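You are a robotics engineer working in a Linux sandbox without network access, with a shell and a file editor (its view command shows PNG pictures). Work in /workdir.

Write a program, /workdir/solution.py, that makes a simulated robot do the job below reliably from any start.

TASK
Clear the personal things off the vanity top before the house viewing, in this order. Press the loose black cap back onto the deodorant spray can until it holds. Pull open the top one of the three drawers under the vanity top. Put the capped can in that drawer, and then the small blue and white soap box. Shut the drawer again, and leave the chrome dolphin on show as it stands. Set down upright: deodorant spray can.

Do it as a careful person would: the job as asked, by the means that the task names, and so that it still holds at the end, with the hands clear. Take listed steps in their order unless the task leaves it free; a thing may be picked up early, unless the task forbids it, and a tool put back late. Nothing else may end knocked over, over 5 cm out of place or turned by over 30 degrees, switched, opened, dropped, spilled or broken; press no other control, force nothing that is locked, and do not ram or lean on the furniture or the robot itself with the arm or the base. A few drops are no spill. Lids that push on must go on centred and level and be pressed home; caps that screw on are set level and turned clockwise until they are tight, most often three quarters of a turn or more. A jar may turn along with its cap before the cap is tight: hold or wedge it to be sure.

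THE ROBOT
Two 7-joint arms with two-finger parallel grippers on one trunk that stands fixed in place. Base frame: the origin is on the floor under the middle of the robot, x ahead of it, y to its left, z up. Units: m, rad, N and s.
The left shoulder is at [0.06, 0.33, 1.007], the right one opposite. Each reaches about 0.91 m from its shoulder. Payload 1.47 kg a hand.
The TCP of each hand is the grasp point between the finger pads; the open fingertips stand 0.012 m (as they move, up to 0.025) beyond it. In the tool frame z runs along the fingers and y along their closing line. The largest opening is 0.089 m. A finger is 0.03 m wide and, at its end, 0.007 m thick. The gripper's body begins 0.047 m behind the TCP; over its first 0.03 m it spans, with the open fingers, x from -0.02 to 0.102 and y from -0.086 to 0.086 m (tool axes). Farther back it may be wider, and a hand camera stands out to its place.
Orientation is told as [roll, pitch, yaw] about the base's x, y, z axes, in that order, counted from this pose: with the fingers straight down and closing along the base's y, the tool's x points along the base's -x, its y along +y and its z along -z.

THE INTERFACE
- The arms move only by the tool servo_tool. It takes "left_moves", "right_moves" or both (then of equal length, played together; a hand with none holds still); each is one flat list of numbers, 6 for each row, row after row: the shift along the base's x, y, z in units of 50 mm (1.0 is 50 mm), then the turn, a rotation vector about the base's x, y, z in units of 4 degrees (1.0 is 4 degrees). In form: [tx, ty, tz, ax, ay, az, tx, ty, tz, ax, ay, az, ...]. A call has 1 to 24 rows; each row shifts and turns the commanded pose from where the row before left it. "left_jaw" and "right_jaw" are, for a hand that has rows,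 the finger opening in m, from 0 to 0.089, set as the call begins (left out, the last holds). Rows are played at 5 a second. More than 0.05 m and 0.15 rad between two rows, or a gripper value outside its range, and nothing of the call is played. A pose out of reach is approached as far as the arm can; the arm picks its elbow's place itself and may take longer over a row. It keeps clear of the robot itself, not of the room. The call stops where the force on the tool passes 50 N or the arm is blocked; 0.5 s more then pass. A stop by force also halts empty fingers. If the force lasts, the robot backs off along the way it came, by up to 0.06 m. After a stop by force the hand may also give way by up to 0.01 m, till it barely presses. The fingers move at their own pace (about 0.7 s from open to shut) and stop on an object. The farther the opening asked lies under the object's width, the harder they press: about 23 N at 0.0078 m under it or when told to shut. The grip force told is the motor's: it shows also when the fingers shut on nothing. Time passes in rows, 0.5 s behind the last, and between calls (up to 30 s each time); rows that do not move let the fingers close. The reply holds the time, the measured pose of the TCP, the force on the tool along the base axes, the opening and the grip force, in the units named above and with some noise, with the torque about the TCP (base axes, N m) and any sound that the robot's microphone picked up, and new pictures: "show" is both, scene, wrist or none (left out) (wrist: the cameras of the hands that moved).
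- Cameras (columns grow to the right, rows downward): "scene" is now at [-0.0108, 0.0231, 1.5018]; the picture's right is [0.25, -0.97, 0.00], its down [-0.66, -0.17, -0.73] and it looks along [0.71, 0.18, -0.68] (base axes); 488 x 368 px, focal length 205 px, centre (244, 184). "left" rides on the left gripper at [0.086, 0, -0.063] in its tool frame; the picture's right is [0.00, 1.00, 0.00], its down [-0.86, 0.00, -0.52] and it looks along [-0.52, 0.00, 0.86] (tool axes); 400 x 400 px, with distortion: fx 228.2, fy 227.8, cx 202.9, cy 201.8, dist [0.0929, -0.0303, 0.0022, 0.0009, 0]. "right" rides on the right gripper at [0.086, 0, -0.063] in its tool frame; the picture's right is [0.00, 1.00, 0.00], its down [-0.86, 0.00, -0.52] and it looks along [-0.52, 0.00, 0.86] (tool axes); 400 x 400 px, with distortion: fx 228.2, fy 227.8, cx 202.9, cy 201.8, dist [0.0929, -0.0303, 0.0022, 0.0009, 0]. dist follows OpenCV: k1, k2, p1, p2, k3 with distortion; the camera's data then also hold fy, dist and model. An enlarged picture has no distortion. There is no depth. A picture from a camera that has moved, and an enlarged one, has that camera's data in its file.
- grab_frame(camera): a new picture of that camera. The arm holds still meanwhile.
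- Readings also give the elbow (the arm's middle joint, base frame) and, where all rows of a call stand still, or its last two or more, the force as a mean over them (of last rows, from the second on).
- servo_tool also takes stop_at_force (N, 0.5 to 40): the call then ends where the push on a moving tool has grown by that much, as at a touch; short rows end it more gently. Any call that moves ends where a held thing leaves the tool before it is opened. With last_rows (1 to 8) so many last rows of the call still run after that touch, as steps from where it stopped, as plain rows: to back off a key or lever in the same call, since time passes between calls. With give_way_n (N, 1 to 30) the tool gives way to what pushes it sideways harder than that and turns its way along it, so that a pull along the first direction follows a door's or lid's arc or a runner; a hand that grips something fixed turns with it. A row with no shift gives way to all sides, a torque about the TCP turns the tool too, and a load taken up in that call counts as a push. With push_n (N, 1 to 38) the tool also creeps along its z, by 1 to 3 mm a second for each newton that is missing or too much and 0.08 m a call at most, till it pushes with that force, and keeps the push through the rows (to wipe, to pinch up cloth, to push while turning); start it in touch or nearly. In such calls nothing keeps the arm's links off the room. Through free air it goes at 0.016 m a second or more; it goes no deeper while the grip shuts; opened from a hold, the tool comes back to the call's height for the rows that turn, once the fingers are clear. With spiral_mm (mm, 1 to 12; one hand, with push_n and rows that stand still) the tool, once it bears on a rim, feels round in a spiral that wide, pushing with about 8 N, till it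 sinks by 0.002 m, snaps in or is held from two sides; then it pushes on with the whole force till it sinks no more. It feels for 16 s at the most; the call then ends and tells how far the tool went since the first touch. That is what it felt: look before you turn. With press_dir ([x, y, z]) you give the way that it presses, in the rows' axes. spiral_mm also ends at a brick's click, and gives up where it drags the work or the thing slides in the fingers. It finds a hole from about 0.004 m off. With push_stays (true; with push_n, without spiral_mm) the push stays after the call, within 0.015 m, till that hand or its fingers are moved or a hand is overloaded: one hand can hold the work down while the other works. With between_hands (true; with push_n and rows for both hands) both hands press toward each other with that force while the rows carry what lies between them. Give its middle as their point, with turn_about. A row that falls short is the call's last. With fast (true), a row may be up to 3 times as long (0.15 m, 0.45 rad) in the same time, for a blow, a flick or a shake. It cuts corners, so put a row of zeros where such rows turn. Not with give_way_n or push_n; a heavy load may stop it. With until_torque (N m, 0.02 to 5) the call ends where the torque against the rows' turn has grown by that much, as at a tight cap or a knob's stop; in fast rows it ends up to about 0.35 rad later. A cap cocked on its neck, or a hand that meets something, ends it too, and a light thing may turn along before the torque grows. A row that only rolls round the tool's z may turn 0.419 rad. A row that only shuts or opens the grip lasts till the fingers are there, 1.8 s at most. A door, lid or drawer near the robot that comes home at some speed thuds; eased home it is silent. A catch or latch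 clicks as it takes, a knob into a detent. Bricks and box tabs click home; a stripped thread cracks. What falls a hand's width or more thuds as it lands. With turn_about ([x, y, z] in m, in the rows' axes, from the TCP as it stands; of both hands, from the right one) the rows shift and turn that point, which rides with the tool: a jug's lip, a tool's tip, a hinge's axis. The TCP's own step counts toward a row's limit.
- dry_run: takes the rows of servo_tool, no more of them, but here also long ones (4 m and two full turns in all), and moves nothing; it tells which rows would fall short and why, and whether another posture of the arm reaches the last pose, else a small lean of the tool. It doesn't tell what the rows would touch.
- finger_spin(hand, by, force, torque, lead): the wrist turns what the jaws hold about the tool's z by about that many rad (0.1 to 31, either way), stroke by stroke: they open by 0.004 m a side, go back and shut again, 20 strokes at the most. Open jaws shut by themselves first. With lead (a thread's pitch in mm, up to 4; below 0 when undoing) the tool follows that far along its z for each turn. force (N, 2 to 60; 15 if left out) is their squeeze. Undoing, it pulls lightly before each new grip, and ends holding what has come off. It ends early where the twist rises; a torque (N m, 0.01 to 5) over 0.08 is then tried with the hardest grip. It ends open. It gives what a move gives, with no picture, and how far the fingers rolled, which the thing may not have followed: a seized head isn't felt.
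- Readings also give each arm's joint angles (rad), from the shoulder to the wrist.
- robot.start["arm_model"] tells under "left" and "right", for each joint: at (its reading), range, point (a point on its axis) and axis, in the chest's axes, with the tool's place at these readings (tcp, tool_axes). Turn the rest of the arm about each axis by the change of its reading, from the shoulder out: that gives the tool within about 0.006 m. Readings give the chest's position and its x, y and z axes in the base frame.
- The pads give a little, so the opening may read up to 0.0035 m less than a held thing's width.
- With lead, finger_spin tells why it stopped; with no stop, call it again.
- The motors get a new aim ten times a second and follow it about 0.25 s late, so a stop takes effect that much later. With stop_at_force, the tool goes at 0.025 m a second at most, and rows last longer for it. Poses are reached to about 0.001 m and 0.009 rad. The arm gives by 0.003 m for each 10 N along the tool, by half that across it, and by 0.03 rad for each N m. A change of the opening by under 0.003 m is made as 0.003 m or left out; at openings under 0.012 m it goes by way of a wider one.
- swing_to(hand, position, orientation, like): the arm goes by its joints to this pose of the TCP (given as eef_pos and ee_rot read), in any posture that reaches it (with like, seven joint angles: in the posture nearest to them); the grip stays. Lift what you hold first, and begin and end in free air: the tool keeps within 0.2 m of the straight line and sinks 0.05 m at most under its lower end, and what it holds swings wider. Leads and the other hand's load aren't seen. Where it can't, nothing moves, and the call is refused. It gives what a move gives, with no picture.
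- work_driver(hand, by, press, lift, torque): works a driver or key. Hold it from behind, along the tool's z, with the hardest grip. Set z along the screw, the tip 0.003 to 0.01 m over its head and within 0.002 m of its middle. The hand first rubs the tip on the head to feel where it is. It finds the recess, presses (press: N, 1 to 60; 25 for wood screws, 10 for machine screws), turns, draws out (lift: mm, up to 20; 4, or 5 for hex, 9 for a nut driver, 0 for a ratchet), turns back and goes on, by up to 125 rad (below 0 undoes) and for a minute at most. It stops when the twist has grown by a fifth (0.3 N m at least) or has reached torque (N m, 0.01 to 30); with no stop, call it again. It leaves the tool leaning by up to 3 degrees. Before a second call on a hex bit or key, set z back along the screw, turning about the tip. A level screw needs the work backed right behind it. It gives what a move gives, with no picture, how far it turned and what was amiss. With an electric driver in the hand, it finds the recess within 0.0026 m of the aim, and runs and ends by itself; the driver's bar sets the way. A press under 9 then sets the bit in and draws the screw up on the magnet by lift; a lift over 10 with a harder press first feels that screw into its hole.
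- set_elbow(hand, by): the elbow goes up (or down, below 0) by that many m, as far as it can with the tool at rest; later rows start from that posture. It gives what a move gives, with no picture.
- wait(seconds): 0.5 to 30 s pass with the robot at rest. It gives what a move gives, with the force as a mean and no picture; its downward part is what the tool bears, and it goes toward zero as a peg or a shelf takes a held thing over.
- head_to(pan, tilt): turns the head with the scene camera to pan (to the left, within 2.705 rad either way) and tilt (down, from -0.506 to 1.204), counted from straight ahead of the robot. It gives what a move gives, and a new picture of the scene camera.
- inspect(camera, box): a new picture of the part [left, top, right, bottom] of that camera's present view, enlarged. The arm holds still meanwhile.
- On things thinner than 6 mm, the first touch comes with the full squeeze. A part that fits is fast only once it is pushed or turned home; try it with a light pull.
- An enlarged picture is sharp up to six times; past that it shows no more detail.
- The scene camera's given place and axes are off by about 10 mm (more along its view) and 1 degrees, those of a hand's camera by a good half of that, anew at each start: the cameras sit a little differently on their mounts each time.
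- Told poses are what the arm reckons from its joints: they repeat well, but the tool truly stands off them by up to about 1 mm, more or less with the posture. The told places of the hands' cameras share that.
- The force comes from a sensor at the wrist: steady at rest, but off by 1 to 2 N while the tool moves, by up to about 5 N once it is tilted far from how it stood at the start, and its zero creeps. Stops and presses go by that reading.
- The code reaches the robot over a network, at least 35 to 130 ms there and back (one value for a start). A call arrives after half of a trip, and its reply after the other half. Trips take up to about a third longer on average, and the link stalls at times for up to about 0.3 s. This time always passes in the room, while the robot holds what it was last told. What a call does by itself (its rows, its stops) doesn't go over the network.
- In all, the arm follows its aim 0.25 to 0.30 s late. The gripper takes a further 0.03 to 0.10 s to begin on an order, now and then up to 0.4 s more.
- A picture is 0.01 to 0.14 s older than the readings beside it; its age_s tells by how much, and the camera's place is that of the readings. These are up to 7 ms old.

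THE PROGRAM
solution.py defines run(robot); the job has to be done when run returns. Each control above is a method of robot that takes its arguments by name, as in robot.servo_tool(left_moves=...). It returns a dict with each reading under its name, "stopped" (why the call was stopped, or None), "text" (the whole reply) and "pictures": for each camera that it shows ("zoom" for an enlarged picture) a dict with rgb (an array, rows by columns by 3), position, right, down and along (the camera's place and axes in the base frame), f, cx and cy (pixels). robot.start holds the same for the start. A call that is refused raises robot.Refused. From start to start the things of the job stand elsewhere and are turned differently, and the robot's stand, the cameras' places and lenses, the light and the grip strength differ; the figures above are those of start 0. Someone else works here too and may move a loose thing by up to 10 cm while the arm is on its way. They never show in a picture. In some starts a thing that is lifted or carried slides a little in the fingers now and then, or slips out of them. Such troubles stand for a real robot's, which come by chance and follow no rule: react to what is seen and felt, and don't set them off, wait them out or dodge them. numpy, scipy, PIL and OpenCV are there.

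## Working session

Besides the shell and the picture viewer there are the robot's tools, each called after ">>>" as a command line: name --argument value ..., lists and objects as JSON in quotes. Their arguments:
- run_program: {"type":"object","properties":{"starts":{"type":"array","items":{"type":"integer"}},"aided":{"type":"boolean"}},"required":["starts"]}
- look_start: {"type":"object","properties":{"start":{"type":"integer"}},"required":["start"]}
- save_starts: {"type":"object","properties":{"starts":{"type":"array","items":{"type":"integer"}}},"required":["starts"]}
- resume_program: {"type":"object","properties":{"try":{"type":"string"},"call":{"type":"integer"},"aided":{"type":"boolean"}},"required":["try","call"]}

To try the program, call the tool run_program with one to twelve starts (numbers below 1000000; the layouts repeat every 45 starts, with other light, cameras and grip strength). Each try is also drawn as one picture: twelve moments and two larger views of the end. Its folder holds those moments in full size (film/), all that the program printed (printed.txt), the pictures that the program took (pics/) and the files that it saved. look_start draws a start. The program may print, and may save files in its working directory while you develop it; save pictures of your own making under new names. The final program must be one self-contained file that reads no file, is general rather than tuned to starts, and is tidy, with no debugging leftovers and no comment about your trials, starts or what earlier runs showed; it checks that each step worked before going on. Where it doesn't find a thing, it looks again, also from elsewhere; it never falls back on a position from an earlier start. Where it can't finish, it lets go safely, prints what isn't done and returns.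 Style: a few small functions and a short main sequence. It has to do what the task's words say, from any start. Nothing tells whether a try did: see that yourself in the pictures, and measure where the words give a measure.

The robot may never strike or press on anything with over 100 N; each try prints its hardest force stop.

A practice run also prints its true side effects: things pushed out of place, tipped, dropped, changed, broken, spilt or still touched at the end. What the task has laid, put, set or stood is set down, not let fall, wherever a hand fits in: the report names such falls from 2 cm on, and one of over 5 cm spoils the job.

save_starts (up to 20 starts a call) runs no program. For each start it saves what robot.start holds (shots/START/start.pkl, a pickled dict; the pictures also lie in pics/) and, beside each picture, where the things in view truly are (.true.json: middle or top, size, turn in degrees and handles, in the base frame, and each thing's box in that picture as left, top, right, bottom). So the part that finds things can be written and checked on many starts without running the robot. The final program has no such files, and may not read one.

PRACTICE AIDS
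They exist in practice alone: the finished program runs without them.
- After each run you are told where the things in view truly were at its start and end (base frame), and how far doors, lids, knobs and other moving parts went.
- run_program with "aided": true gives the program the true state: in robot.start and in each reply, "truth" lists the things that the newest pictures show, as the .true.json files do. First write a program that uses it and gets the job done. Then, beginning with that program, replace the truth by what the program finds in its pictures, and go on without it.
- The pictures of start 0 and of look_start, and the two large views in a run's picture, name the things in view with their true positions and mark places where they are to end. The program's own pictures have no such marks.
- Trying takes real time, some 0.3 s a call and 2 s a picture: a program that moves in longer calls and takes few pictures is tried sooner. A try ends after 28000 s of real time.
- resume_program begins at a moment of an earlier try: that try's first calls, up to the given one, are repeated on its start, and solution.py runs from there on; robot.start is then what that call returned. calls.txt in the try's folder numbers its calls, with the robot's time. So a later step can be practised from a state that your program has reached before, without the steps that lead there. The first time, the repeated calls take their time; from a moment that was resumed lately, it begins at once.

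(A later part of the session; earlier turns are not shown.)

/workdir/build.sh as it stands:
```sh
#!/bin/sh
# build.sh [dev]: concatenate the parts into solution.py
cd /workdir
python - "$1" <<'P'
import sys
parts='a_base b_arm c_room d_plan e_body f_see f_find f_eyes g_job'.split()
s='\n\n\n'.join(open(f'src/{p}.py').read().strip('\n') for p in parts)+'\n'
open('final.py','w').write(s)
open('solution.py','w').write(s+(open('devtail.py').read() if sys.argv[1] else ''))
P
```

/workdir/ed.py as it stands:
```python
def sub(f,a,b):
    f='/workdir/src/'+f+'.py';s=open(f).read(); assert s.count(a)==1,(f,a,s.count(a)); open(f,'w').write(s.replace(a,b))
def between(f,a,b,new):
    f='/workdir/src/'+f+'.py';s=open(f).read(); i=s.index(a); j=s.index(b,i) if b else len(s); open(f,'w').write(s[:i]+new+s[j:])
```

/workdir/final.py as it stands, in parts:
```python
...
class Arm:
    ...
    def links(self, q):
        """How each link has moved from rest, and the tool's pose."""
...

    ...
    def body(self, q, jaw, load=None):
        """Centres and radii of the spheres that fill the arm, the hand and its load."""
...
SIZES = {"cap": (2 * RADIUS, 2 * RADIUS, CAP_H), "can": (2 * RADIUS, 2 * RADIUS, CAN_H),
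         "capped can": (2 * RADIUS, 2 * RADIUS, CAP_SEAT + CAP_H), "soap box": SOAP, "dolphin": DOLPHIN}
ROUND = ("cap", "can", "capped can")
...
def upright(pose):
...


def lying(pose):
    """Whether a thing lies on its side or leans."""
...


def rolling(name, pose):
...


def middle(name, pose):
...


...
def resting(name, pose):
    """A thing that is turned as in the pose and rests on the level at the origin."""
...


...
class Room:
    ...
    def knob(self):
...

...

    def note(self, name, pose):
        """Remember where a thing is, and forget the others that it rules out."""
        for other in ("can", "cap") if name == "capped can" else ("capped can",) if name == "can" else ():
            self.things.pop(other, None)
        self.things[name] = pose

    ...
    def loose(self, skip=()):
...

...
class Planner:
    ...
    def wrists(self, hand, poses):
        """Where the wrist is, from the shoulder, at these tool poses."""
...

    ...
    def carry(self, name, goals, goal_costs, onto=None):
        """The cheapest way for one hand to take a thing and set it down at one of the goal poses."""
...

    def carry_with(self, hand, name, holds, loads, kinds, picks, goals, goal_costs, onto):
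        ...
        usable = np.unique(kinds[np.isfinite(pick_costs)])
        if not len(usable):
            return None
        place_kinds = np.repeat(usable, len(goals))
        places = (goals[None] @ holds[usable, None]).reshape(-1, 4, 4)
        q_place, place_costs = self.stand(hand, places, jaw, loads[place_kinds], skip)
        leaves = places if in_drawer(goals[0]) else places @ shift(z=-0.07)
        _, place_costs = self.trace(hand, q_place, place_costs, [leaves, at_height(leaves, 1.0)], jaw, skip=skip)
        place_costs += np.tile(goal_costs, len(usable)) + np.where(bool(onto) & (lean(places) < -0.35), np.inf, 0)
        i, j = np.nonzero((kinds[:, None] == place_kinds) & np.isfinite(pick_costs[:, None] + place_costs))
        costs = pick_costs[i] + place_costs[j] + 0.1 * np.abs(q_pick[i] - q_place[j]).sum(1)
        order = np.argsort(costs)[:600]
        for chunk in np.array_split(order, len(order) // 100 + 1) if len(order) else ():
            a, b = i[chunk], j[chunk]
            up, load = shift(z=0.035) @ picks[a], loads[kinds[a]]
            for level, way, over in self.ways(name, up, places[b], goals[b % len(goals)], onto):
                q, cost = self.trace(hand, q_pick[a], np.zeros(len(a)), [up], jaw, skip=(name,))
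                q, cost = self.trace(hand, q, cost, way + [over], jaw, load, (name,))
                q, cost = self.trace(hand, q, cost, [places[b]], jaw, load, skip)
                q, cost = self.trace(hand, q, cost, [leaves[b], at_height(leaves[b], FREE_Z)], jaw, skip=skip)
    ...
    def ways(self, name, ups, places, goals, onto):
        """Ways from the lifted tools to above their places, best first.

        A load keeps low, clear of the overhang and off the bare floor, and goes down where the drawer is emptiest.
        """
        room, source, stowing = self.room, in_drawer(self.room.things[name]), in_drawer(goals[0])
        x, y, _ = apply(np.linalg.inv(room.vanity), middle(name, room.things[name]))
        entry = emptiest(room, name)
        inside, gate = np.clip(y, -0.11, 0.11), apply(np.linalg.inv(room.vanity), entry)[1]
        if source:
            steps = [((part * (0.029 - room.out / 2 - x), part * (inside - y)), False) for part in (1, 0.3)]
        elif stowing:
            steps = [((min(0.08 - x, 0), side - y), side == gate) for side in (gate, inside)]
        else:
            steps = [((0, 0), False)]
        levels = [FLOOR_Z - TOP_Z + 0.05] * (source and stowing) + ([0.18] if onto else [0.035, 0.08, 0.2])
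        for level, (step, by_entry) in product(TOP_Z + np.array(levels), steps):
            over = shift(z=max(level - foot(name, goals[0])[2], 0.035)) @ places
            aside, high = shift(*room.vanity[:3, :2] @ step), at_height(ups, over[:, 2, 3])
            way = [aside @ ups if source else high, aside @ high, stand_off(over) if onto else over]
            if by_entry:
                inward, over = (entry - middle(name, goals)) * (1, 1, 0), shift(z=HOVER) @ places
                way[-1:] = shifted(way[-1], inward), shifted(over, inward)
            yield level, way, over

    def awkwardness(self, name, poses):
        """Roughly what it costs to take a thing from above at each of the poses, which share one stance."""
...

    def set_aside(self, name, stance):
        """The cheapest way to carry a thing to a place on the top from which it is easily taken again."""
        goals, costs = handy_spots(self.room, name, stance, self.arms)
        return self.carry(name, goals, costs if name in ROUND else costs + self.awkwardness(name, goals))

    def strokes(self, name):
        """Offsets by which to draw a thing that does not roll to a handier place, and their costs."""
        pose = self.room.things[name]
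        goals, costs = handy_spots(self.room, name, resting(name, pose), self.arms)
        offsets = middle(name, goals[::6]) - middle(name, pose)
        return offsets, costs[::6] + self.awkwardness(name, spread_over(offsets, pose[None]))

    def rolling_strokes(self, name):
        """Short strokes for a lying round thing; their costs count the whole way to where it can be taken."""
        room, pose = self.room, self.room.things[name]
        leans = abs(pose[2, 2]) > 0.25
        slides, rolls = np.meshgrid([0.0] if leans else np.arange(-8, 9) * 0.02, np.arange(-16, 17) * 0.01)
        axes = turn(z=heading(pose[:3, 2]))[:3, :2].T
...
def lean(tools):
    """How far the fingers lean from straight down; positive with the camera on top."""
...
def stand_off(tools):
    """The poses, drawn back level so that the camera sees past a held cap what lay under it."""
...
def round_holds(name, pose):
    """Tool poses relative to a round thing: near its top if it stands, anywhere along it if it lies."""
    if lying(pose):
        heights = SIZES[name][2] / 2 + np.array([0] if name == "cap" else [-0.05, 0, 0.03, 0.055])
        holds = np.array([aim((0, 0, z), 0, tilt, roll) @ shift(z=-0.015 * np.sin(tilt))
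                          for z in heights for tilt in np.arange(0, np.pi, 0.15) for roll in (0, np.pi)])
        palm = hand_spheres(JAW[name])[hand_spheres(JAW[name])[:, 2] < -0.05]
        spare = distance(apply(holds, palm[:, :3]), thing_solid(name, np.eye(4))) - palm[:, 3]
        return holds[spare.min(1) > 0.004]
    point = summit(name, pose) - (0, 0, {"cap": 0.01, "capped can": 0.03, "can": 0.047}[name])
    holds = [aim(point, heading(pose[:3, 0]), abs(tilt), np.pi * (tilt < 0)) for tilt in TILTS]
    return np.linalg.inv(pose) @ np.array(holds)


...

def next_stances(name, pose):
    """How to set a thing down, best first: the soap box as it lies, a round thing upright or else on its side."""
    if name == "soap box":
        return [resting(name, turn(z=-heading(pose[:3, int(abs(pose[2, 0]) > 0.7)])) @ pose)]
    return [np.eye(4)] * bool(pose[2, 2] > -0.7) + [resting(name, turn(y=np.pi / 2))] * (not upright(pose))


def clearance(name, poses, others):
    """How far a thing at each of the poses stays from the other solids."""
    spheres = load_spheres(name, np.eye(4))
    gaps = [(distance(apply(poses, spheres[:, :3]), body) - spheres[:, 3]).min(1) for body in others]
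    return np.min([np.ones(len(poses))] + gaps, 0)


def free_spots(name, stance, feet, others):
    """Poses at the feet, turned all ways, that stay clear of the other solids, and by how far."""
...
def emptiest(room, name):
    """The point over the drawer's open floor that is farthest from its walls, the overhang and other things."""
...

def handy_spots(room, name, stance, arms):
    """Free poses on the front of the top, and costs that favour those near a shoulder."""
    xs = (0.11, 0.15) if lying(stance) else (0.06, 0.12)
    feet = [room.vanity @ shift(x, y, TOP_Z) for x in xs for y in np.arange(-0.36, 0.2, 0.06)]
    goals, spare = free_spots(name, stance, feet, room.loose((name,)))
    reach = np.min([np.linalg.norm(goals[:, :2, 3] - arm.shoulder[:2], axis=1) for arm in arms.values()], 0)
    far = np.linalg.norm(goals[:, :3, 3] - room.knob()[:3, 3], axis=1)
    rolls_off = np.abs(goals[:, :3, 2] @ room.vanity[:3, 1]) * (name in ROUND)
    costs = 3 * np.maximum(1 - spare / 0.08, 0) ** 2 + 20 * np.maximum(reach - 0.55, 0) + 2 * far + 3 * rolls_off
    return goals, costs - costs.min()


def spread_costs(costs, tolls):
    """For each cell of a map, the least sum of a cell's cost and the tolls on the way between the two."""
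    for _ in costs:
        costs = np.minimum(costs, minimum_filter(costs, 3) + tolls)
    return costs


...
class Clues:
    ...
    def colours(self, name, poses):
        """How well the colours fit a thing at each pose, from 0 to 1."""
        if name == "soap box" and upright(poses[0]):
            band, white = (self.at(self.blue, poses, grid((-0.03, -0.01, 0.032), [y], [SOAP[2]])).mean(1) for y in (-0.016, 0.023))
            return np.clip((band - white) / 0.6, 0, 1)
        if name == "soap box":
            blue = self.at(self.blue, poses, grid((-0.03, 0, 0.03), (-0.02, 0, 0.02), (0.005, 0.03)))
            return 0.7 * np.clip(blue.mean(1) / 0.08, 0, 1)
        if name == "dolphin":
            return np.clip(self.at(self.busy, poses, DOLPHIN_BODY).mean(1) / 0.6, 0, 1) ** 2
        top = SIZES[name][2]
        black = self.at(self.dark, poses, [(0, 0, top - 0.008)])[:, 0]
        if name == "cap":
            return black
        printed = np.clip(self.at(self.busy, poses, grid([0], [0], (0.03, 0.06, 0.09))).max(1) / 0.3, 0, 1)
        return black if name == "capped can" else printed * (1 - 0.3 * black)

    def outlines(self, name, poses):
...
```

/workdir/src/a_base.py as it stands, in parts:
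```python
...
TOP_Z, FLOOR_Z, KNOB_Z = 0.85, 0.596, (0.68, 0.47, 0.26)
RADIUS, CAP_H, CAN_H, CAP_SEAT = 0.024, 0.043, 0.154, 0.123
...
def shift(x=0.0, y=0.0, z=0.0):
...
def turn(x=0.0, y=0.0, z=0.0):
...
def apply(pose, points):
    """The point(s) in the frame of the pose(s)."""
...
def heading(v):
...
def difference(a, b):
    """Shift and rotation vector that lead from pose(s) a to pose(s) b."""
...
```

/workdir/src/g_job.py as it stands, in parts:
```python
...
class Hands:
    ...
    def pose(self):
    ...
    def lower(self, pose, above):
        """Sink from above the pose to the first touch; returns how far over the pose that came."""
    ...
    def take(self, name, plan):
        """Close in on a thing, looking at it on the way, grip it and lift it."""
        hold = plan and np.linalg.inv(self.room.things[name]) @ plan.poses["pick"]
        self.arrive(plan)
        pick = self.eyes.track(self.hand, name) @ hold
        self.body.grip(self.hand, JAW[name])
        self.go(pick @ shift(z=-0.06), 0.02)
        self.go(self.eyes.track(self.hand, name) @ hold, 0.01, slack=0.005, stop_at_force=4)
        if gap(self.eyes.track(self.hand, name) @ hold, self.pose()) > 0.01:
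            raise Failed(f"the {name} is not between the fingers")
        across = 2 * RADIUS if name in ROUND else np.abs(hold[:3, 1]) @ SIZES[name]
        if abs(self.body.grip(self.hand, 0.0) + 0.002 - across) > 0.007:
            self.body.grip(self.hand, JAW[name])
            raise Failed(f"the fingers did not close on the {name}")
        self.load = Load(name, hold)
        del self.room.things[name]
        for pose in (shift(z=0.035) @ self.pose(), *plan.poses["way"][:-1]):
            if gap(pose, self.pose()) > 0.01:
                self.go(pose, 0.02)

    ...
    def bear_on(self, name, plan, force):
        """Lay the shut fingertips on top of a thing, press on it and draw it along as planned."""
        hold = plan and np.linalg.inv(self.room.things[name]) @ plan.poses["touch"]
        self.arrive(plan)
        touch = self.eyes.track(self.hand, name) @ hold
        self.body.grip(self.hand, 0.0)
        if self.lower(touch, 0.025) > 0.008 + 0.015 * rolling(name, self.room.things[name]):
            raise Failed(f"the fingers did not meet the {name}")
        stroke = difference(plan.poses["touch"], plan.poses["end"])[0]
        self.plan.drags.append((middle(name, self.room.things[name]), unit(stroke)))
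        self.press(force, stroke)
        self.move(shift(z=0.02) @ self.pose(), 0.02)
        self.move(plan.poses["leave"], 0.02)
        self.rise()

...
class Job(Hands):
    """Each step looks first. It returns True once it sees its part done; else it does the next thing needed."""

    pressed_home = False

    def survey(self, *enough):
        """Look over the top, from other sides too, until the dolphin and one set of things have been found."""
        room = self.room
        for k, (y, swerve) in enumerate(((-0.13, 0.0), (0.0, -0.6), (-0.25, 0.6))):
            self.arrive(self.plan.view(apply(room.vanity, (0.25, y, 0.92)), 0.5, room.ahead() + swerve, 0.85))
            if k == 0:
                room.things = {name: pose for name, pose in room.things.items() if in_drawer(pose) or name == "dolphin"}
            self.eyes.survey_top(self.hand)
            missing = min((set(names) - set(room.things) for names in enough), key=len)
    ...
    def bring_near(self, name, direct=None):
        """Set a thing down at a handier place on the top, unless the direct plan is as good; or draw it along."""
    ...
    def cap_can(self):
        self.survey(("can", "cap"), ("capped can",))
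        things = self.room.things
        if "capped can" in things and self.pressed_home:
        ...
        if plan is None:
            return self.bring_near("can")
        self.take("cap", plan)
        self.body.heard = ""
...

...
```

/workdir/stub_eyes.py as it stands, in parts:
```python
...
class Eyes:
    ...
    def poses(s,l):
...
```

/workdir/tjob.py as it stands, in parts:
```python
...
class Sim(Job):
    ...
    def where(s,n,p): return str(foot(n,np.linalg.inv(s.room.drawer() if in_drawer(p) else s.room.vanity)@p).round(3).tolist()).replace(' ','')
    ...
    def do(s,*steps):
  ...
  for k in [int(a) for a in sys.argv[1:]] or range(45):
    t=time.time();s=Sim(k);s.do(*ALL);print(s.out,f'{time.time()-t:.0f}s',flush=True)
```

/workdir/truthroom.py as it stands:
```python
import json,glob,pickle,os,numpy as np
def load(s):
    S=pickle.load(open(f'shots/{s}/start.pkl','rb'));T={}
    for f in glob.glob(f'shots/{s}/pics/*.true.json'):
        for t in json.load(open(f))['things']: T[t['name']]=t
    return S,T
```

View /workdir/v/a.png

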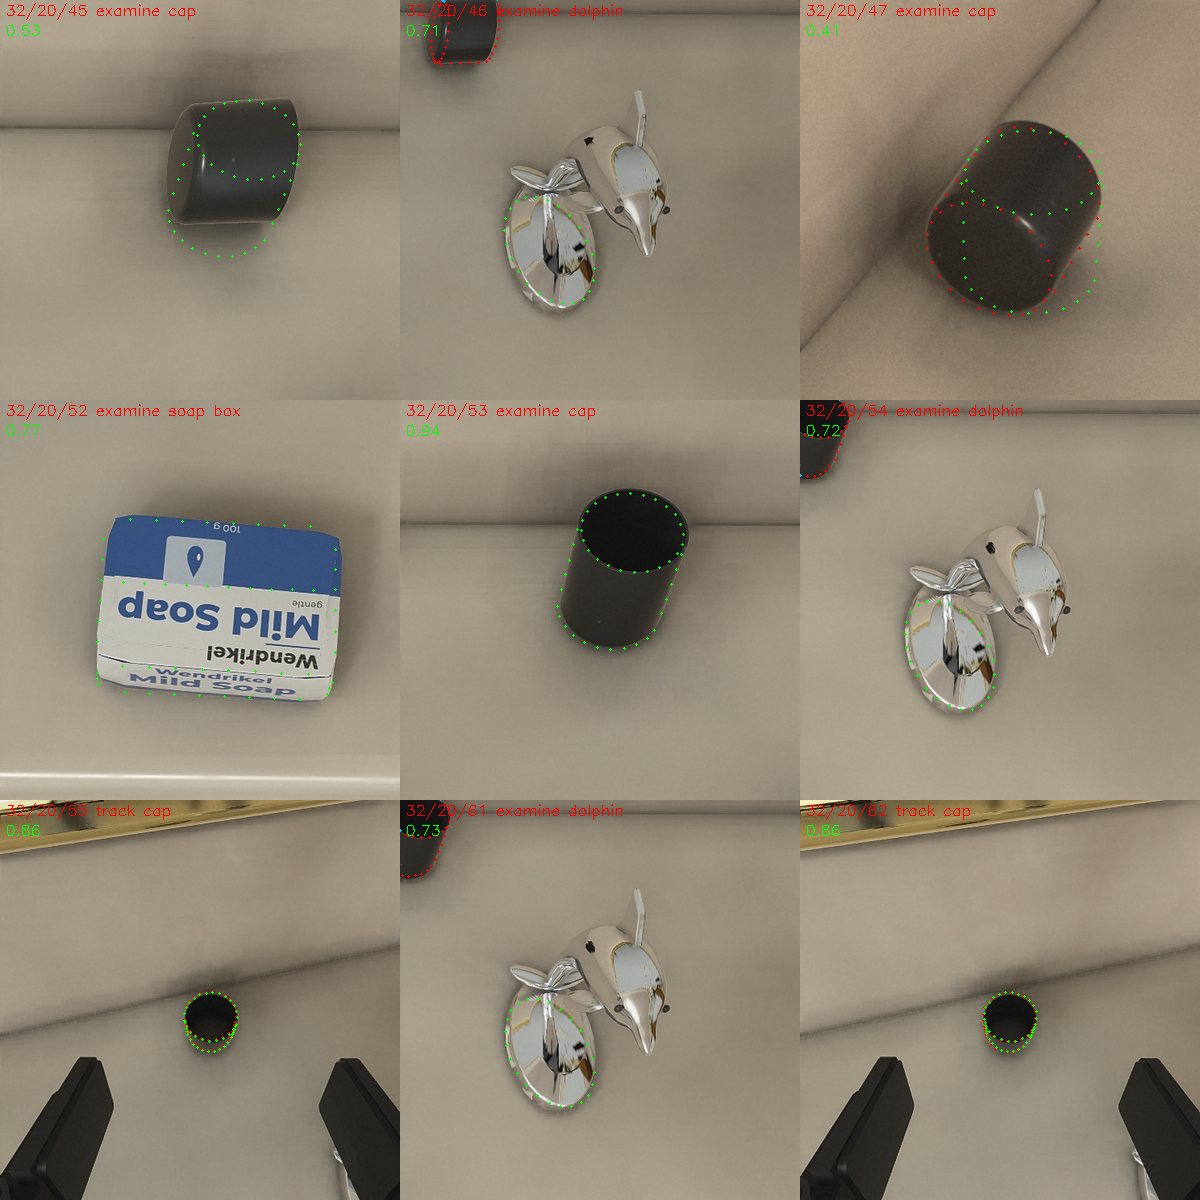

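```bash
cd /workdir && export OMP_NUM_THREADS=1 OPENBLAS_NUM_THREADS=1 && sed -n '/^8[0-9] /,/^43[0-9]/p' runs/032_start32/notes.txt | grep -v "soap\|dolphin\|examine can" | cut -c1-130 | head -50; python - <<'E'
from ed import *
sub('d_plan','''        palm = hand_spheres''','''        if name == "cap":
            ends = [shift(z=CAP_H / 2) @ turn(z=tilt) @ turn(y=np.pi / 2) @ turn(z=way * np.pi / 2) @ shift(z=-0.012)
                    for tilt in (-0.4, 0, 0.4) for way in (1, -1)]
            holds = np.concatenate([holds, ends])
        palm = hand_spheres''')
sub('d_plan','''anywhere along it if it lies."""''','''along it or by its ends if it lies."""''')
between('d_plan','''def next_stances''','''def clearance''','''def next_stances(name, pose):
    """How to set a thing down, best first: the soap box as it lies, a round thing as near upright as can be."""
    if name == "soap box":
        return [resting(name, turn(z=-heading(pose[:3, int(abs(pose[2, 0]) > 0.7)])) @ pose)]
    tips = [0] if upright(pose) else [0, np.pi / 2] if pose[2, 2] > -0.7 else [np.pi / 2, np.pi]
    return [resting(name, turn(y=tip)) for tip in tips]


''')
between('d_plan','''def handy_spots''','''def spread_costs''','''def brink(room, poses):
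    """The cost of handling a thing that can roll so close to the top's edge."""
    return 30 * np.maximum(0.14 - (np.linalg.inv(room.vanity) @ poses)[:, 0, 3], 0)


def handy_spots(room, name, stance, arms):
    """Free poses on the front of the top, and costs that favour those near a shoulder."""
    xs = (0.12, 0.17) if lying(stance) else (0.07, 0.12, 0.17) if name in ROUND else (0.06, 0.12)
    feet = [room.vanity @ shift(x, y, TOP_Z) for x in xs for y in np.arange(-0.36, 0.2, 0.06)]
    goals, spare = free_spots(name, stance, feet, room.loose((name,)))
    reach = np.min([np.linalg.norm(goals[:, :2, 3] - arm.shoulder[:2], axis=1) for arm in arms.values()], 0)
    far = np.linalg.norm(goals[:, :3, 3] - room.knob()[:3, 3], axis=1)
    costs = 3 * np.maximum(1 - spare / 0.08, 0) ** 2 + 20 * np.maximum(reach - 0.55, 0) + 2 * far
    if name in ROUND:
        costs += brink(room, goals) + 3 * np.abs(goals[:, :3, 2] @ room.vanity[:3, 1])
    return goals, costs - costs.min()


''')
sub('d_plan','''        place_costs += np.tile(goal_costs, len(usable)) + np.where(bool(onto) & (lean(places) < -0.35), np.inf, 0)
''','''        place_costs += np.tile(goal_costs, len(usable))
        if onto:
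            place_costs += np.where(lean(places) < -0.35, np.inf, brink(self.room, stand_off(places)))
''')
sub('d_plan','''        else:
            steps = [((0, 0), False)]
''','''        elif onto:
            toward = (np.linalg.inv(room.vanity) @ goals[0])[:2, 3] - (x, y)
            toward = np.maximum(toward * max(1 - 0.15 / np.linalg.norm(toward), 0), (0, -1))
            steps = [(toward, False), ((0, 0), False)]
        else:
            steps = [((0, 0), False)]
''')
sub('d_plan','''way = [aside @ ups if source else high,''','''way = [aside @ ups if source or onto else high,''')
sub('g_job','''        across = 2 * RADIUS if name in ROUND else np.abs(hold[:3, 1]) @ SIZES[name]
''','''        across = 2 * RADIUS if name in ROUND and abs(hold[2, 1]) < 0.5 else np.abs(hold[:3, 1]) @ SIZES[name]
''')
sub('g_job','''        if self.lower(touch, 0.025) > 0.008 + 0.015 * rolling(name, self.room.things[name]):
''','''        if self.lower(touch, 0.025) > 0.008 + 0.015 * rolling(name, self.room.things[name]) and name != "cap":
''')
E
cat > tcap.py <<'E'
from tjob import *
for k in map(int,sys.argv[1:]):
    rng=np.random.default_rng(k);n='cap'
    for j in range(4):
        s=Sim(k);room=s.room;del room.things[n]
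        while 1:
            x=rng.uniform(.03,.55);y=rng.uniform(-.5,.2);tip=rng.choice([np.pi/2]*4+[np.pi,0]);a=rng.uniform(0,6.28)
            if x>.4: x=.402;a=np.pi/2*rng.choice([-1,1])+rng.normal(0,.1)
            p=room.vanity@shift(x,y,TOP_Z)@turn(z=a)@resting(n,turn(y=tip))
            if clearance(n,p[None],room.loose())[0]>0: break
        room.things[n]=p;t=time.time();s.do(('cap_can',))
        print(f'{x:.2f} {y:.2f} a{np.degrees(a):.0f} tip{np.degrees(tip):.0f}',s.out.replace(',0.85]',']')[:330],f'{time.time()-t:.0f}s',flush=True)
E
(python tcap.py 0 2 5 13 20 > p0.txt 2>&1 &  python tcap.py 21 26 32 40 44 > p1.txt 2>&1; wait); cat p0.txt p1.txt
```

```text
80 heard thud
80 REACH right hand out of reach, approached as far as the arm can row 1 (row 1: the arm is stretched; short by 0.022 m and 0.0 ra
81 REACH right hand out of reach, approached as far as the arm can row 1 (row 1: the arm is stretched; short by 0.021 m and 0.0 ra
88 #17 examine cap -> cap [ 0.187 -0.299  0.85 ] -0.0 0.86 
134 #19 examine cap -> cap [ 0.188 -0.299  0.85 ] -0.0 0.88 err [ 3. -0.] tilt 90
134 carry cap None
134 carry cap None
134 drag cap ('left', 2.5, [1.3])
146 #20 track cap -> cap [ 0.185 -0.3    0.85 ] 0.0 0.74 err [-0. -0.] tilt 90
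156 lower -0.0012 [-0.1  0.2 -1.2]
161 push 5 [array([ 0.7, -0.1, -0.5])]
162 push 5 [array([ 0.6, -0.2, -0.5])]
181 #25 examine cap -> cap [ 0.151 -0.28   0.85 ] -1.0 0.95 
181 carry cap ('left', 2.3, [0.9, -0.67])
222 #27 track cap -> cap [ 0.149 -0.279  0.85 ] -1.0 0.89 err [0. 0.] tilt 180
226 #28 track cap -> cap [ 0.149 -0.28   0.85 ] -1.0 0.93 err [-0. -1.] tilt 180
229 #29 track cap -> cap [ 0.149 -0.28   0.85 ] -1.0 0.85 err [ 0. -1.] tilt 180
248 lower 0.0036 [-0.3 -0.2  3.6]
249 #29 track cap -> cap [ 0.11 -0.24  0.85] 0.0 0.85 err [-39.  39.] tilt 180
270 #34 examine cap -> cap [ 0.108 -0.237  0.85 ] -0.0 0.91 
319 #36 examine cap -> cap [ 0.105 -0.237  0.85 ] -0.0 0.94 err [-3.  1.] tilt 90
319 carry cap ('right', 2.6, [-0.07, 1.5])
342 #37 track cap -> cap [ 0.107 -0.237  0.85 ] -0.0 0.63 err [-1.  1.] tilt 90
346 #38 track cap -> cap [ 0.107 -0.237  0.85 ] -0.0 0.73 err [-0.  0.] tilt 90
349 #39 track cap -> cap [ 0.107 -0.238  0.85 ] 0.0 0.72 err [-1. -0.] tilt 90
365 lower -0.0059 [ 0.1  0.7 -5.9]
366 #39 track cap -> cap [0.06 0.06 0.85] 1.0 0.72 err [-47. 297.] tilt 90
376 #44 examine cap -> cap [0.063 0.06  0.85 ] 1.0 0.84 
376 carry cap ('right', 1.9, [0.5, 0.5])
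412 #46 track cap -> cap [0.062 0.06  0.85 ] 1.0 0.93 err [-0. -0.] tilt 0
416 #47 track cap -> cap [0.062 0.06  0.85 ] 1.0 0.93 err [-0. -0.] tilt 0
419 #48 track cap -> cap [0.063 0.06  0.85 ] 1.0 0.91 err [ 1. -1.] tilt 0
428 heard thud
0.36 -0.31 a6 tip90  0 | drag NONE FAIL x 0s
0.40 0.14 a86 tip90  0 | drag NONE FAIL x 0s
0.40 0.07 a-91 tip180  0 | drag NONE FAIL x 2s
0.25 -0.48 a45 tip90  0 | cap r c2.7 t+0.7 L0.04 +0.7 top-lying[0.17,-0.3] | cap r c1.6 t+0.4 L0.04 +0.4 top-lying[0.17,-0.3] | cap r c1.6 t+0.4 L0.04 +0.4 top-lying[0.17,-0.3] | cap r c1.6 t+0.4 L0.04 +0.4 top-lying[0.17,-0.3] | cap r c1.6 t+0.4 L0.04 +0.4 top-lying[0.17,-0.3] | cap r c1.6 t+0.4 L0.04 +0.4 top-lying[0.17,-0.3] | cap r c1.6 t+0.4 L0 17s
0.06 -0.31 a202 tip90  2 | cap r c2.9 t-0.5 L0.04 +1.0 top[0.12,0.18] | cap r c1.9 t+0.9 L0.18  5s
0.11 -0.20 a241 tip90  2 | cap r c2.8 t-0.1 L0.04 +1.5 top[0.07,0.18] | cap r c1.5 t+0.7 L0.18  4s
0.25 -0.06 a246 tip0  2 | cap r c3.0 t+0.7 L0.18  0s
0.23 -0.37 a124 tip0  2 | can r c1.7 t+0.5 L0.04 +0.5 top[0.12,-0.3] | can r c1.7 t+0.5 L0.04 +0.5 top[0.12,-0.3] | can r c1.7 t+0.5 L0.04 +0.5 top[0.12,-0.3] | can r c1.7 t+0.5 L0.04 +0.5 top[0.12,-0.3] | can r c1.7 t+0.5 L0.04 +0.5 top[0.12,-0.3] | can r c1.7 t+0.5 L0.04 +0.5 top[0.12,-0.3] | can r c1.7 t+0.5 L0.04 +0.5 top[0.12,-0.3] | can r c1.7 32s
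0.40 0.07 a97 tip90  5 | drag l c18.9 t+0.0[0.402,0.066]>[0.381,0.144] | cap l c4.7 t+0.9 L0.04 -0.4 top-lying[0.12,-0.0] | cap l c5.4 t-0.2 L0.19 +1.3 top[0.07,-0.3] | cap r c1.1 t-0.3 L0.18  3s
0.23 -0.21 a18 tip90  5 | drag r c5.4 t+0.0[0.229,-0.214]>[0.149,-0.227] | drag l c3.3 t+1.0[0.149,-0.227]>[0.108,-0.227] | cap r c4.8 t-0.1 L0.06 +1.5 top[0.07,-0.18] | cap r c1.3 t-0.3 L0.18  9s
0.40 -0.04 a-81 tip90  5 | drag NONE FAIL x 0s
0.40 0.09 a86 tip90  5 | drag l c20.1 t+0.0[0.402,0.091]>[0.393,0.132] | cap l c4.7 t+0.9 L0.04 -0.4 top-lying[0.12,-0.0] | cap l c5.4 t-0.2 L0.19 +1.3 top[0.07,-0.3] | cap r c1.1 t-0.3 L0.18  4s
0.40 0.10 a98 tip90 13 | drag l c16.4 t-0.0[0.402,0.099]>[0.38,0.176] | cap l c4.1 t-0.2 L0.04 +1.3 top[0.07,0.18] | cap l c1.2 t+0.7 L0.18  5s
0.40 -0.07 a-87 tip180 13 | drag l c1.4 t+1.0[0.402,-0.07]>[0.17,-0.0] | cap l c4.0 t+1.1 L0.04 -0.5 top-lying[0.17,-0.0] | cap l c2.8 t+0.1 L0.04 -1.5 top[0.07,0.06] | cap l c1.1 t+0.7 L0.18  5s
0.18 0.07 a158 tip0 13 | cap l c2.3 t+0.7 L0.18  0s
0.40 -0.21 a86 tip90 13 | drag NONE FAIL x 0s
0.18 -0.18 a188 tip0 20 | cap l c1.0 t+0.7 L0.18  1s
0.40 -0.01 a-89 tip0 20 | can l c1.7 t+0.5 L0.03 +0.5 top[0.12,0.18] | can l c1.6 t+0.5 L0.03 +0.5 top[0.12,0.18] | can l c1.6 t+0.5 L0.03 +0.5 top[0.12,0.18] | can l c1.6 t+0.5 L0.03 +0.5 top[0.12,0.18] | can l c1.6 t+0.5 L0.03 +0.5 top[0.12,0.18] | can l c1.6 t+0.5 L0.03 +0.5 top[0.12,0.18] | can l c1.6 t+0.5 L0.03 +0.5 top[0.12,0.18] | can l c1.6 38s
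0.40 -0.50 a82 tip90 20 | drag NONE FAIL x 0s
0.35 -0.11 a48 tip90 20 | cap r c2.6 t+0.7 L0.04 +0.7 top-lying[0.17,-0.3] | cap r c1.5 t+0.2 L0.04 +0.2 top-lying[0.17,-0.3] | cap r c1.5 t+0.2 L0.04 +0.2 top-lying[0.17,-0.3] | cap r c1.5 t+0.2 L0.04 +0.2 top-lying[0.17,-0.3] | cap r c1.5 t+0.2 L0.04 +0.2 top-lying[0.17,-0.3] | cap r c1.5 t+0.2 L0.04 +0.2 top-lying[0.17,-0.3] | cap r c1.5 t+0.2 L0 37s
0.40 -0.08 a90 tip90 21 | drag NONE FAIL x 0s
0.40 -0.20 a-85 tip0 21 | can l c1.5 t+0.5 L0.03 +0.5 top[0.12,0.18] | can l c1.5 t+0.5 L0.03 +0.5 top[0.12,0.18] | can l c1.5 t+0.5 L0.03 +0.5 top[0.12,0.18] | can l c1.5 t+0.5 L0.03 +0.5 top[0.12,0.18] | can l c1.5 t+0.5 L0.03 +0.5 top[0.12,0.18] | can l c1.5 t+0.5 L0.03 +0.5 top[0.12,0.18] | can l c1.5 t+0.5 L0.03 +0.5 top[0.12,0.18] | can l c1.5 31s
0.13 -0.03 a75 tip90 21 | cap l c5.2 t-0.7 L0.04 +0.9 top[0.12,0.18] | cap l c2.3 t-0.3 L0.18  2s
0.40 -0.01 a-96 tip0 21 | can l c1.5 t+0.5 L0.03 +0.5 top[0.12,0.18] | can l c1.5 t+0.5 L0.03 +0.5 top[0.12,0.18] | can l c1.5 t+0.5 L0.03 +0.5 top[0.12,0.18] | can l c1.5 t+0.5 L0.03 +0.5 top[0.12,0.18] | can l c1.5 t+0.5 L0.03 +0.5 top[0.12,0.18] | can l c1.5 t+0.5 L0.03 +0.5 top[0.12,0.18] | can l c1.5 t+0.5 L0.03 +0.5 top[0.12,0.18] | can l c1.5 30s
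0.29 -0.34 a256 tip90 26 | cap r c7.7 t+0.1 L0.07 -1.5 top[0.07,-0.12] | cap r c2.1 t+0.9 L0.18  1s
0.40 -0.12 a98 tip90 26 | drag NONE FAIL x 0s
0.12 -0.15 a123 tip90 26 | cap l c3.7 t+0.2 L0.03 -1.4 top[0.07,-0.3] | cap r c1.7 t+0.9 L0.18  3s
0.40 -0.14 a-92 tip90 26 | drag NONE FAIL x 0s
0.11 -0.10 a116 tip90 32 | cap l c3.8 t+0.2 L0.04 -1.4 top[0.07,-0.3] | cap l c1.8 t+0.5 L0.18  4s
0.39 0.18 a348 tip90 32 | drag l c11.7 t+1.1[0.387,0.181]>[0.306,0.186] | cap l c2.1 t+0.4 L0.04 +0.4 top-lying[0.17,0.06] | cap l c3.9 t-0.1 L0.04 +1.5 top[0.07,-0.24] | cap l c1.2 t-0.3 L0.18  5s
0.38 0.08 a114 tip0 32 | can l c1.5 t+0.5 L0.04 +0.5 top[0.12,0.18] | can l c1.5 t+0.5 L0.04 +0.5 top[0.12,0.18] | can l c1.5 t+0.5 L0.04 +0.5 top[0.12,0.18] | can l c1.5 t+0.5 L0.04 +0.5 top[0.12,0.18] | can l c1.5 t+0.5 L0.04 +0.5 top[0.12,0.18] | can l c1.5 t+0.5 L0.04 +0.5 top[0.12,0.18] | can l c1.5 t+0.5 L0.04 +0.5 top[0.12,0.18] | can l c1.5 39s
0.31 -0.08 a329 tip90 32 | cap l c3.3 t+0.8 L0.04 +0.8 top-lying[0.17,-0.24] | cap r c4.2 t-0.1 L0.04 +1.5 top[0.07,0.06] | cap l c0.8 t-0.0 L0.18  5s
0.40 -0.01 a84 tip90 40 | drag NONE FAIL x 0s
0.40 -0.17 a-94 tip90 40 | drag NONE FAIL x 0s
0.09 -0.42 a15 tip90 40 | cap r c4.5 t-0.1 L0.04 +1.5 top[0.07,-0.36] | cap r c2.4 t-0.3 L0.18  2s
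0.05 -0.28 a76 tip90 40 | cap r c3.3 t+0.4 L0.04 -1.2 top[0.07,-0.24] | cap r c2.3 t-0.3 L0.18  2s
0.09 -0.32 a349 tip90 44 | cap r c3.2 t-0.5 L0.04 +1.0 top[0.17,-0.3] | cap r c0.9 t+0.2 L0.18  3s
0.11 0.10 a59 tip90 44 | cap r c4.4 t-0.2 L0.03 +1.3 top[0.07,0.06] | cap r c0.8 t+0.2 L0.18  3s
0.21 -0.03 a344 tip180 44 | cap r c3.5 t-0.6 L0.04 +1.0 top-lying[0.17,0.0] | cap r c4.4 t+0.1 L0.04 -1.5 top[0.07,0.06] | cap r c0.8 t+0.2 L0.18  4s
0.24 0.16 a333 tip90 44 | cap r c4.8 t-0.2 L0.04 +1.3 top[0.07,0.06] | cap r c0.8 t+0.2 L0.18  3s
```

```bash
cd /workdir && export OMP_NUM_THREADS=1 OPENBLAS_NUM_THREADS=1 && cat > t18.py <<'E'
from tjob import *
s=Sim(0);arm=s.body.arms['left'];print(arm.limits.round(2))
rng=np.random.default_rng(0)
for q4 in(.05,.3,.45,.6,.8):
    q=np.zeros((20000,7));q[:,1]=rng.uniform(.5,2,20000);q[:,3]=q4;q[:,5]=rng.uniform(-1.2,1.5,20000)
    T=arm.links(q)[1];d=np.linalg.norm((T[:,:3,3]-arm.shoulder)[:,:2],axis=1);tl=np.arccos(-T[:,2,2]);w=np.linalg.norm(s.plan.wrists('left',T),axis=1)
    print(q4,[(t,d[(abs(T[:,2,3]-.89)<.01)&(abs(tl-t)<.05)].max(initial=0).round(3),w[(abs(T[:,2,3]-.89)<.01)&(abs(tl-t)<.05)].max(initial=0).round(3)) for t in(.7,1.0,1.15,1.3,1.45)])
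for k,x,y in((0,.36,-.31),(0,.4,.14),(0,.4,.07),(5,.4,-.04),(13,.4,-.21),(20,.4,-.5),(21,.4,-.08),(26,.4,-.12),(40,.4,-.01),(40,.4,-.17),(20,.4,-.01)):
    s=Sim(k);p=apply(s.room.vanity,(x,y,.89));print(k,s.room.vanity[:2,3].round(2),[np.linalg.norm((p-a.shoulder)[:2]).round(3) for a in s.body.arms.values()])
print(sorted(Sim(k).room.vanity[0,3].round(2) for k in range(45)))
E
python t18.py | sed 's/np.float64//g'
```

```text
[[-3.05  3.05]
 [-2.02  2.06]
 [-3.05  3.05]
 [-0.05  3.16]
 [-3.05  3.05]
 [-1.66  3.11]
 [-3.05  3.05]]
0.05 [(0.7, (0.862), (0.702)), (1.0, (0.888), (0.682)), (1.15, (0.89), (0.669)), (1.3, (0.888), (0.654)), (1.45, (0.877), (0.637))]
0.3 [(0.7, (0.871), (0.712)), (1.0, (0.897), (0.691)), (1.15, (0.9), (0.677)), (1.3, (0.898), (0.663)), (1.45, (0.886), (0.647))]
0.45 [(0.7, (0.871), (0.712)), (1.0, (0.898), (0.692)), (1.15, (0.9), (0.678)), (1.3, (0.897), (0.661)), (1.45, (0.889), (0.649))]
0.6 [(0.7, (0.869), (0.709)), (1.0, (0.895), (0.689)), (1.15, (0.897), (0.675)), (1.3, (0.896), (0.662)), (1.45, (0.885), (0.645))]
0.8 [(0.7, (0.859), (0.7)), (1.0, (0.885), (0.679)), (1.15, (0.888), (0.667)), (1.3, (0.886), (0.652)), (1.45, (0.874), (0.635))]
0 [0.63 0.06] [(1.098), (0.935)]
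0 [0.63 0.06] [(0.98), (1.107)]
0 [0.63 0.06] [(0.992), (1.075)]
5 [0.53 0.01] [(0.943), (0.922)]
13 [0.58 0.1 ] [(0.957), (1.107)]
20 [0.53 0.01] [(1.197), (0.887)]
21 [0.58 0.06] [(0.986), (0.973)]
26 [0.58 0.06] [(1.0), (0.96)]
40 [0.63 0.01] [(1.026), (1.026)]
40 [0.63 0.01] [(1.088), (0.987)]
20 [0.53 0.01] [(0.932), (0.933)]
[(0.42), (0.45), (0.48), (0.49), (0.51), (0.53), (0.53), (0.53), (0.53), (0.53), (0.53), (0.53), (0.53), (0.53), (0.53), (0.53), (0.53), (0.53), (0.53), (0.58), (0.58), (0.58), (0.58), (0.58), (0.58), (0.58), (0.58), (0.58), (0.58), (0.58), (0.58), (0.58), (0.58), (0.58), (0.58), (0.58), (0.58), (0.58), (0.63), (0.63), (0.63), (0.63), (0.63), (0.63), (0.63)]
```

```bash
cd /workdir && export OMP_NUM_THREADS=1 OPENBLAS_NUM_THREADS=1 && python - <<'E'
from ed import *
between('d_plan','''    def set_aside''','''    def strokes''','''    def set_aside(self, name, stance):
        """The cheapest way to carry a thing to a place on the top from which it is easily taken again."""
        things, pose = self.room.things, self.room.things[name]
        goals, costs = handy_spots(self.room, name, stance, self.arms)
        plan = self.carry(name, goals, costs if name in ROUND else costs + self.awkwardness(name, goals))
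        for _ in range(8 if plan and rolling(name, stance) else 0):
            things[name] = goal = plan.poses["goal"]
            righting = self.set_aside(name, np.eye(4))
            things[name] = pose
            if righting:
                break
            offsets, rotations = difference(goals, goal)
            costs = costs + 5 * (np.linalg.norm(offsets, axis=1) / 0.12 + np.linalg.norm(rotations, axis=1) < 1)
            plan = self.carry(name, goals, costs)
        return plan

''')
sub('d_plan','''xs = (0.12, 0.17) if lying(stance) else''','''xs = (0.11, 0.15) if lying(stance) else''')
sub('d_plan','''        costs += brink(room, goals) + 3 * np.abs(goals[:, :3, 2] @ room.vanity[:3, 1])''','''        costs += 3 * np.abs(goals[:, :3, 2] @ room.vanity[:3, 1]) if lying(stance) else brink(room, goals)''')
sub('g_job','''            return self.bring_near("can")
''','''            self.last_moved = "cap" if self.last_moved == "can" or self.room.depth("cap") > 0.2 else "can"
            return self.bring_near(self.last_moved)
''')
sub('g_job','''    pressed_home = False

''','''    pressed_home, last_moved = False, None

''')
sub('c_room','''    def note(self''','''    def place(self, name):
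        """Where a thing's middle is in the vanity's frame."""
        return apply(np.linalg.inv(self.vanity), middle(name, self.things[name]))

    def note(self''')
sub('g_job','self.room.depth("cap")','self.room.place("cap")[0]')
sub('d_plan','''x, y, _ = apply(np.linalg.inv(room.vanity), middle(name, room.things[name]))
        entry = emptiest(room, name)''','''(x, y, _), entry = room.place(name), emptiest(room, name)''')
sub('d_plan','''toward = (np.linalg.inv(room.vanity) @ goals[0])[:2, 3] - (x, y)''','''toward = room.place(onto)[:2] - (x, y)''')
E
sed -i 's/x=rng.uniform(.03,.55)/x=rng.uniform(.03,.36)/; s/range(4)/range(5)/' tcap.py
(python tcap.py 0 2 5 13 20 > p0.txt 2>&1 &  python tcap.py 21 26 32 40 44 > p1.txt 2>&1; wait); cat p0.txt p1.txt | sed 's/ L0.0[34]//g; s/cap //g' | cut -c1-250
```

```text
0.24 -0.31 a6 tip90  0 | r c4.6 t+0.5 +0.5 top-lying[0.11,-0.3] | r c3.5 t-0.2 +1.3 top[0.07,0.12] | r c1.0 t+0.9 L0.18  13s
0.30 0.14 a218 tip90  0 | drag l c14.9 t+1.1[0.298,0.139]>[0.286,0.155] | drag l c11.1 t-0.0[0.286,0.155]>[0.274,0.17] | l c3.8 t+0.8 -0.8 top[0.12,0.18] | l c1.9 t+1.1 L0.18  3s
0.27 -0.12 a294 tip90  0 | drag r c15.1 t-0.0[0.271,-0.119]>[0.276,-0.161] | drag r c13.8 t-0.0[0.276,-0.161]>[0.289,-0.221] | r c3.8 t+0.9 +0.4 top-lying[0.11,-0.36] | r c3.5 t-0.2 +1.3 top[0.07,0.18] | r c1.1 t+0.9 L0.18  6s
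0.03 0.10 a12 tip0  0 | r c1.1 t+0.9 L0.18  1s
0.13 -0.20 a10 tip0  0 | r c1.1 t+0.9 L0.18  1s
0.05 -0.31 a202 tip90  2 | r c2.9 t-0.5 +1.0 top[0.12,0.18] | r c1.9 t+0.9 L0.18  6s
0.08 -0.20 a241 tip90  2 | r c2.8 t-0.1 +1.5 top[0.07,0.18] | r c1.5 t+0.7 L0.18  5s
0.17 -0.06 a246 tip0  2 | r c1.4 t+0.7 L0.18  1s
0.16 -0.37 a124 tip0  2 | r c5.2 t+1.1 L0.18  0s
0.20 0.12 a114 tip0  2 | r c2.5 t+1.1 L0.18  1s
0.30 0.07 a103 tip90  5 | l c5.0 t+0.5 -1.1 top[0.07,0.0] | r c1.0 t-0.3 L0.18  3s
0.05 -0.23 a147 tip90  5 | l c2.1 t+0.5 -1.1 top[0.07,-0.24] | r c1.1 t-0.3 L0.18  6s
0.04 -0.47 a235 tip90  5 | r c2.4 t+0.4 -1.2 top[0.07,-0.24] | r c1.1 t-0.3 L0.18  3s
0.11 -0.20 a351 tip0  5 | r c1.4 t-0.3 L0.18  1s
0.33 0.09 a177 tip90  5 | l c2.7 t+0.8 L0.20 -0.8 top[0.07,-0.24] | r c1.1 t-0.3 L0.18  2s
0.32 0.10 a94 tip90 13 | l c2.5 t+0.5 -1.1 top[0.07,0.06] | l c1.1 t+0.7 L0.18  3s
0.06 0.16 a221 tip180 13 | l c2.7 t+0.9 -0.7 top-lying[0.11,0.06] | l c2.8 t+0.2 -1.4 top[0.07,0.06] | l c1.1 t+0.7 L0.18  6s
0.03 0.14 a103 tip90 13 | l c2.4 t+0.2 -1.4 top[0.07,0.06] | l c1.1 t+0.7 L0.18  4s
0.30 -0.21 a42 tip0 13 | drag l c1.4 t+1.1[0.3,-0.214]>[0.17,-0.0] | l c1.0 t+0.7 L0.18  2s
0.30 -0.15 a89 tip90 13 | l c2.8 t+1.0 -0.6 top[0.17,-0.0] | l c1.0 t+0.7 L0.18  2s
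0.36 -0.01 a230 tip0 20 | l c3.3 t+1.1 L0.18  0s
0.12 -0.29 a26 tip90 20 | r c4.1 t-0.2 +1.3 top[0.07,-0.36] | l c1.7 t+0.9 L0.18  2s
0.05 0.07 a2 tip0 20 | l c0.8 t+0.5 L0.18  1s
0.23 -0.11 a253 tip0 20 | l c0.9 t+0.7 L0.18  1s
0.23 -0.17 a107 tip90 20 | l c3.2 t+0.8 -0.8 top[0.12,-0.3] | l c1.2 t+0.9 L0.18  4s
0.29 -0.08 a32 tip90 21 | drag r c7.1 t+1.0[0.288,-0.076]>[0.217,-0.113] | r c2.6 t+0.4 +0.4 top-lying[0.11,-0.3] | r c4.2 t-0.1 +1.5 top[0.07,-0.3] | r c3.1 t+0.9 L0.18  7s
0.24 0.19 a152 tip180 21 | l c2.4 t+0.9 -0.7 top-lying[0.11,0.18] | l c4.0 t-0.1 +1.5 top[0.07,0.18] | l c2.3 t-0.3 L0.18  4s
0.07 0.17 a71 tip0 21 | l c2.3 t-0.3 L0.18  1s
0.25 0.19 a75 tip180 21 | l c2.4 t+0.9 -0.7 top-lying[0.11,0.18] | l c4.0 t-0.1 +1.5 top[0.07,0.18] | l c2.3 t-0.3 L0.18  4s
0.31 -0.01 a66 tip180 21 | drag l c1.7 t+1.0[0.312,-0.011]>[0.17,0.18] | l c2.4 t+0.9 -0.7 top-lying[0.11,0.18] | l c4.0 t-0.1 +1.5 top[0.07,0.18] | l c2.3 t-0.3 L0.18  6s
0.19 -0.34 a256 tip90 26 | r c4.2 t+0.4 -1.2 top[0.07,-0.3] | r c1.7 t+0.9 L0.18  2s
0.30 -0.12 a228 tip90 26 | r c2.8 t+1.0 -0.6 top[0.12,-0.3] | r c1.8 t+0.9 L0.18  2s
0.14 0.17 a187 tip90 26 | l c2.7 t+0.8 -0.8 top[0.12,0.18] | l c1.7 t+0.9 L0.18  4s
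0.10 -0.32 a305 tip90 26 | r c3.5 t+0.2 -1.4 top[0.07,-0.3] | r c1.7 t+0.9 L0.18  3s
0.14 0.13 a86 tip90 26 | l c2.7 t+0.8 -0.8 top[0.12,0.18] | l c1.7 t+0.9 L0.18  3s
0.08 -0.10 a116 tip90 32 | l c2.7 t+0.2 -1.4 top[0.07,-0.3] | l c1.8 t+0.5 L0.18  6s
0.26 0.18 a348 tip90 32 | l c2.5 t+0.2 +0.2 top-lying[0.11,0.0] | l c3.0 t-0.1 +1.5 top[0.07,-0.3] | l c1.8 t+0.5 L0.18  6s
0.25 0.08 a114 tip0 32 | l c1.9 t+0.5 L0.18  1s
0.04 -0.34 a219 tip90 32 | r c2.8 t+1.0 -0.6 top[0.12,-0.3] | l c2.1 t+0.7 L0.18  7s
0.35 -0.39 a24 tip90 32 | drag r c14.3 t+0.0[0.347,-0.387]>[0.324,-0.384] | drag r c13.2 t+1.3[0.324,-0.384]>[0.316,-0.366] | r c3.3 t+0.2 +0.2 top-lying[0.11,-0.3] | r c3.5 t-0.1 +1.5 top[0.07,0.06] | l c0.8 t-0.0 L0.18  7s
0.27 -0.01 a21 tip90 40 | drag l c7.9 t+1.1[0.271,-0.015]>[0.192,-0.033] | l c4.7 t+0.5 +0.5 top-lying[0.11,0.12] | l c3.7 t-0.1 +1.5 top[0.07,0.18] | l c3.8 t+0.9 L0.18  11s
0.26 0.15 a171 tip0 40 | drag NONE FAIL x 1s
0.14 -0.08 a40 tip180 40 | l c4.8 t+1.1 -0.5 top-lying[0.11,0.12] | l c3.7 t-0.1 +1.5 top[0.07,0.18] | l c3.8 t+0.9 L0.18  4s
0.07 -0.05 a15 tip180 40 | l c4.8 t+0.9 -0.7 top-lying[0.11,0.12] | l c3.7 t-0.1 +1.5 top[0.07,0.18] | l c3.8 t+0.9 L0.18  6s
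0.05 -0.28 a279 tip90 40 | r c2.7 t-0.5 +1.0 top[0.12,-0.24] | r c2.3 t-0.3 L0.18  3s
0.07 -0.32 a349 tip90 44 | r c3.2 t-0.5 +1.0 top[0.17,-0.24] | r c0.8 t+0.5 L0.18  3s
0.08 0.10 a59 tip90 44 | r c4.2 t-0.4 +1.2 top[0.12,0.0] | r c0.8 t+0.2 L0.18  2s
0.14 -0.03 a344 tip180 44 | r c2.6 t+1.1 -0.5 top-lying[0.15,0.0] | r c4.2 t+0.2 -1.4 top[0.07,0.06] | r c0.8 t+0.2 L0.18  5s
0.17 0.16 a333 tip90 44 | r c3.7 t-0.5 +1.0 top[0.12,0.0] | r c0.8 t+0.2 L0.18  3s
0.20 -0.36 a65 tip180 44 | r c3.2 t-0.6 +1.0 top-lying[0.11,0.06] | r c4.1 t-0.4 +1.2 top[0.12,0.06] | r c0.8 t+0.2 L0.18  5s
```

```bash
cd /workdir; ./build.sh dev; cat resume_tail.py >> solution.py; sed 's/SEED/2/; s/COUNT/6/' x3.py >> solution.py; python -c "import ast;ast.parse(open('solution.py').read())"
```

```text
(no output)
```

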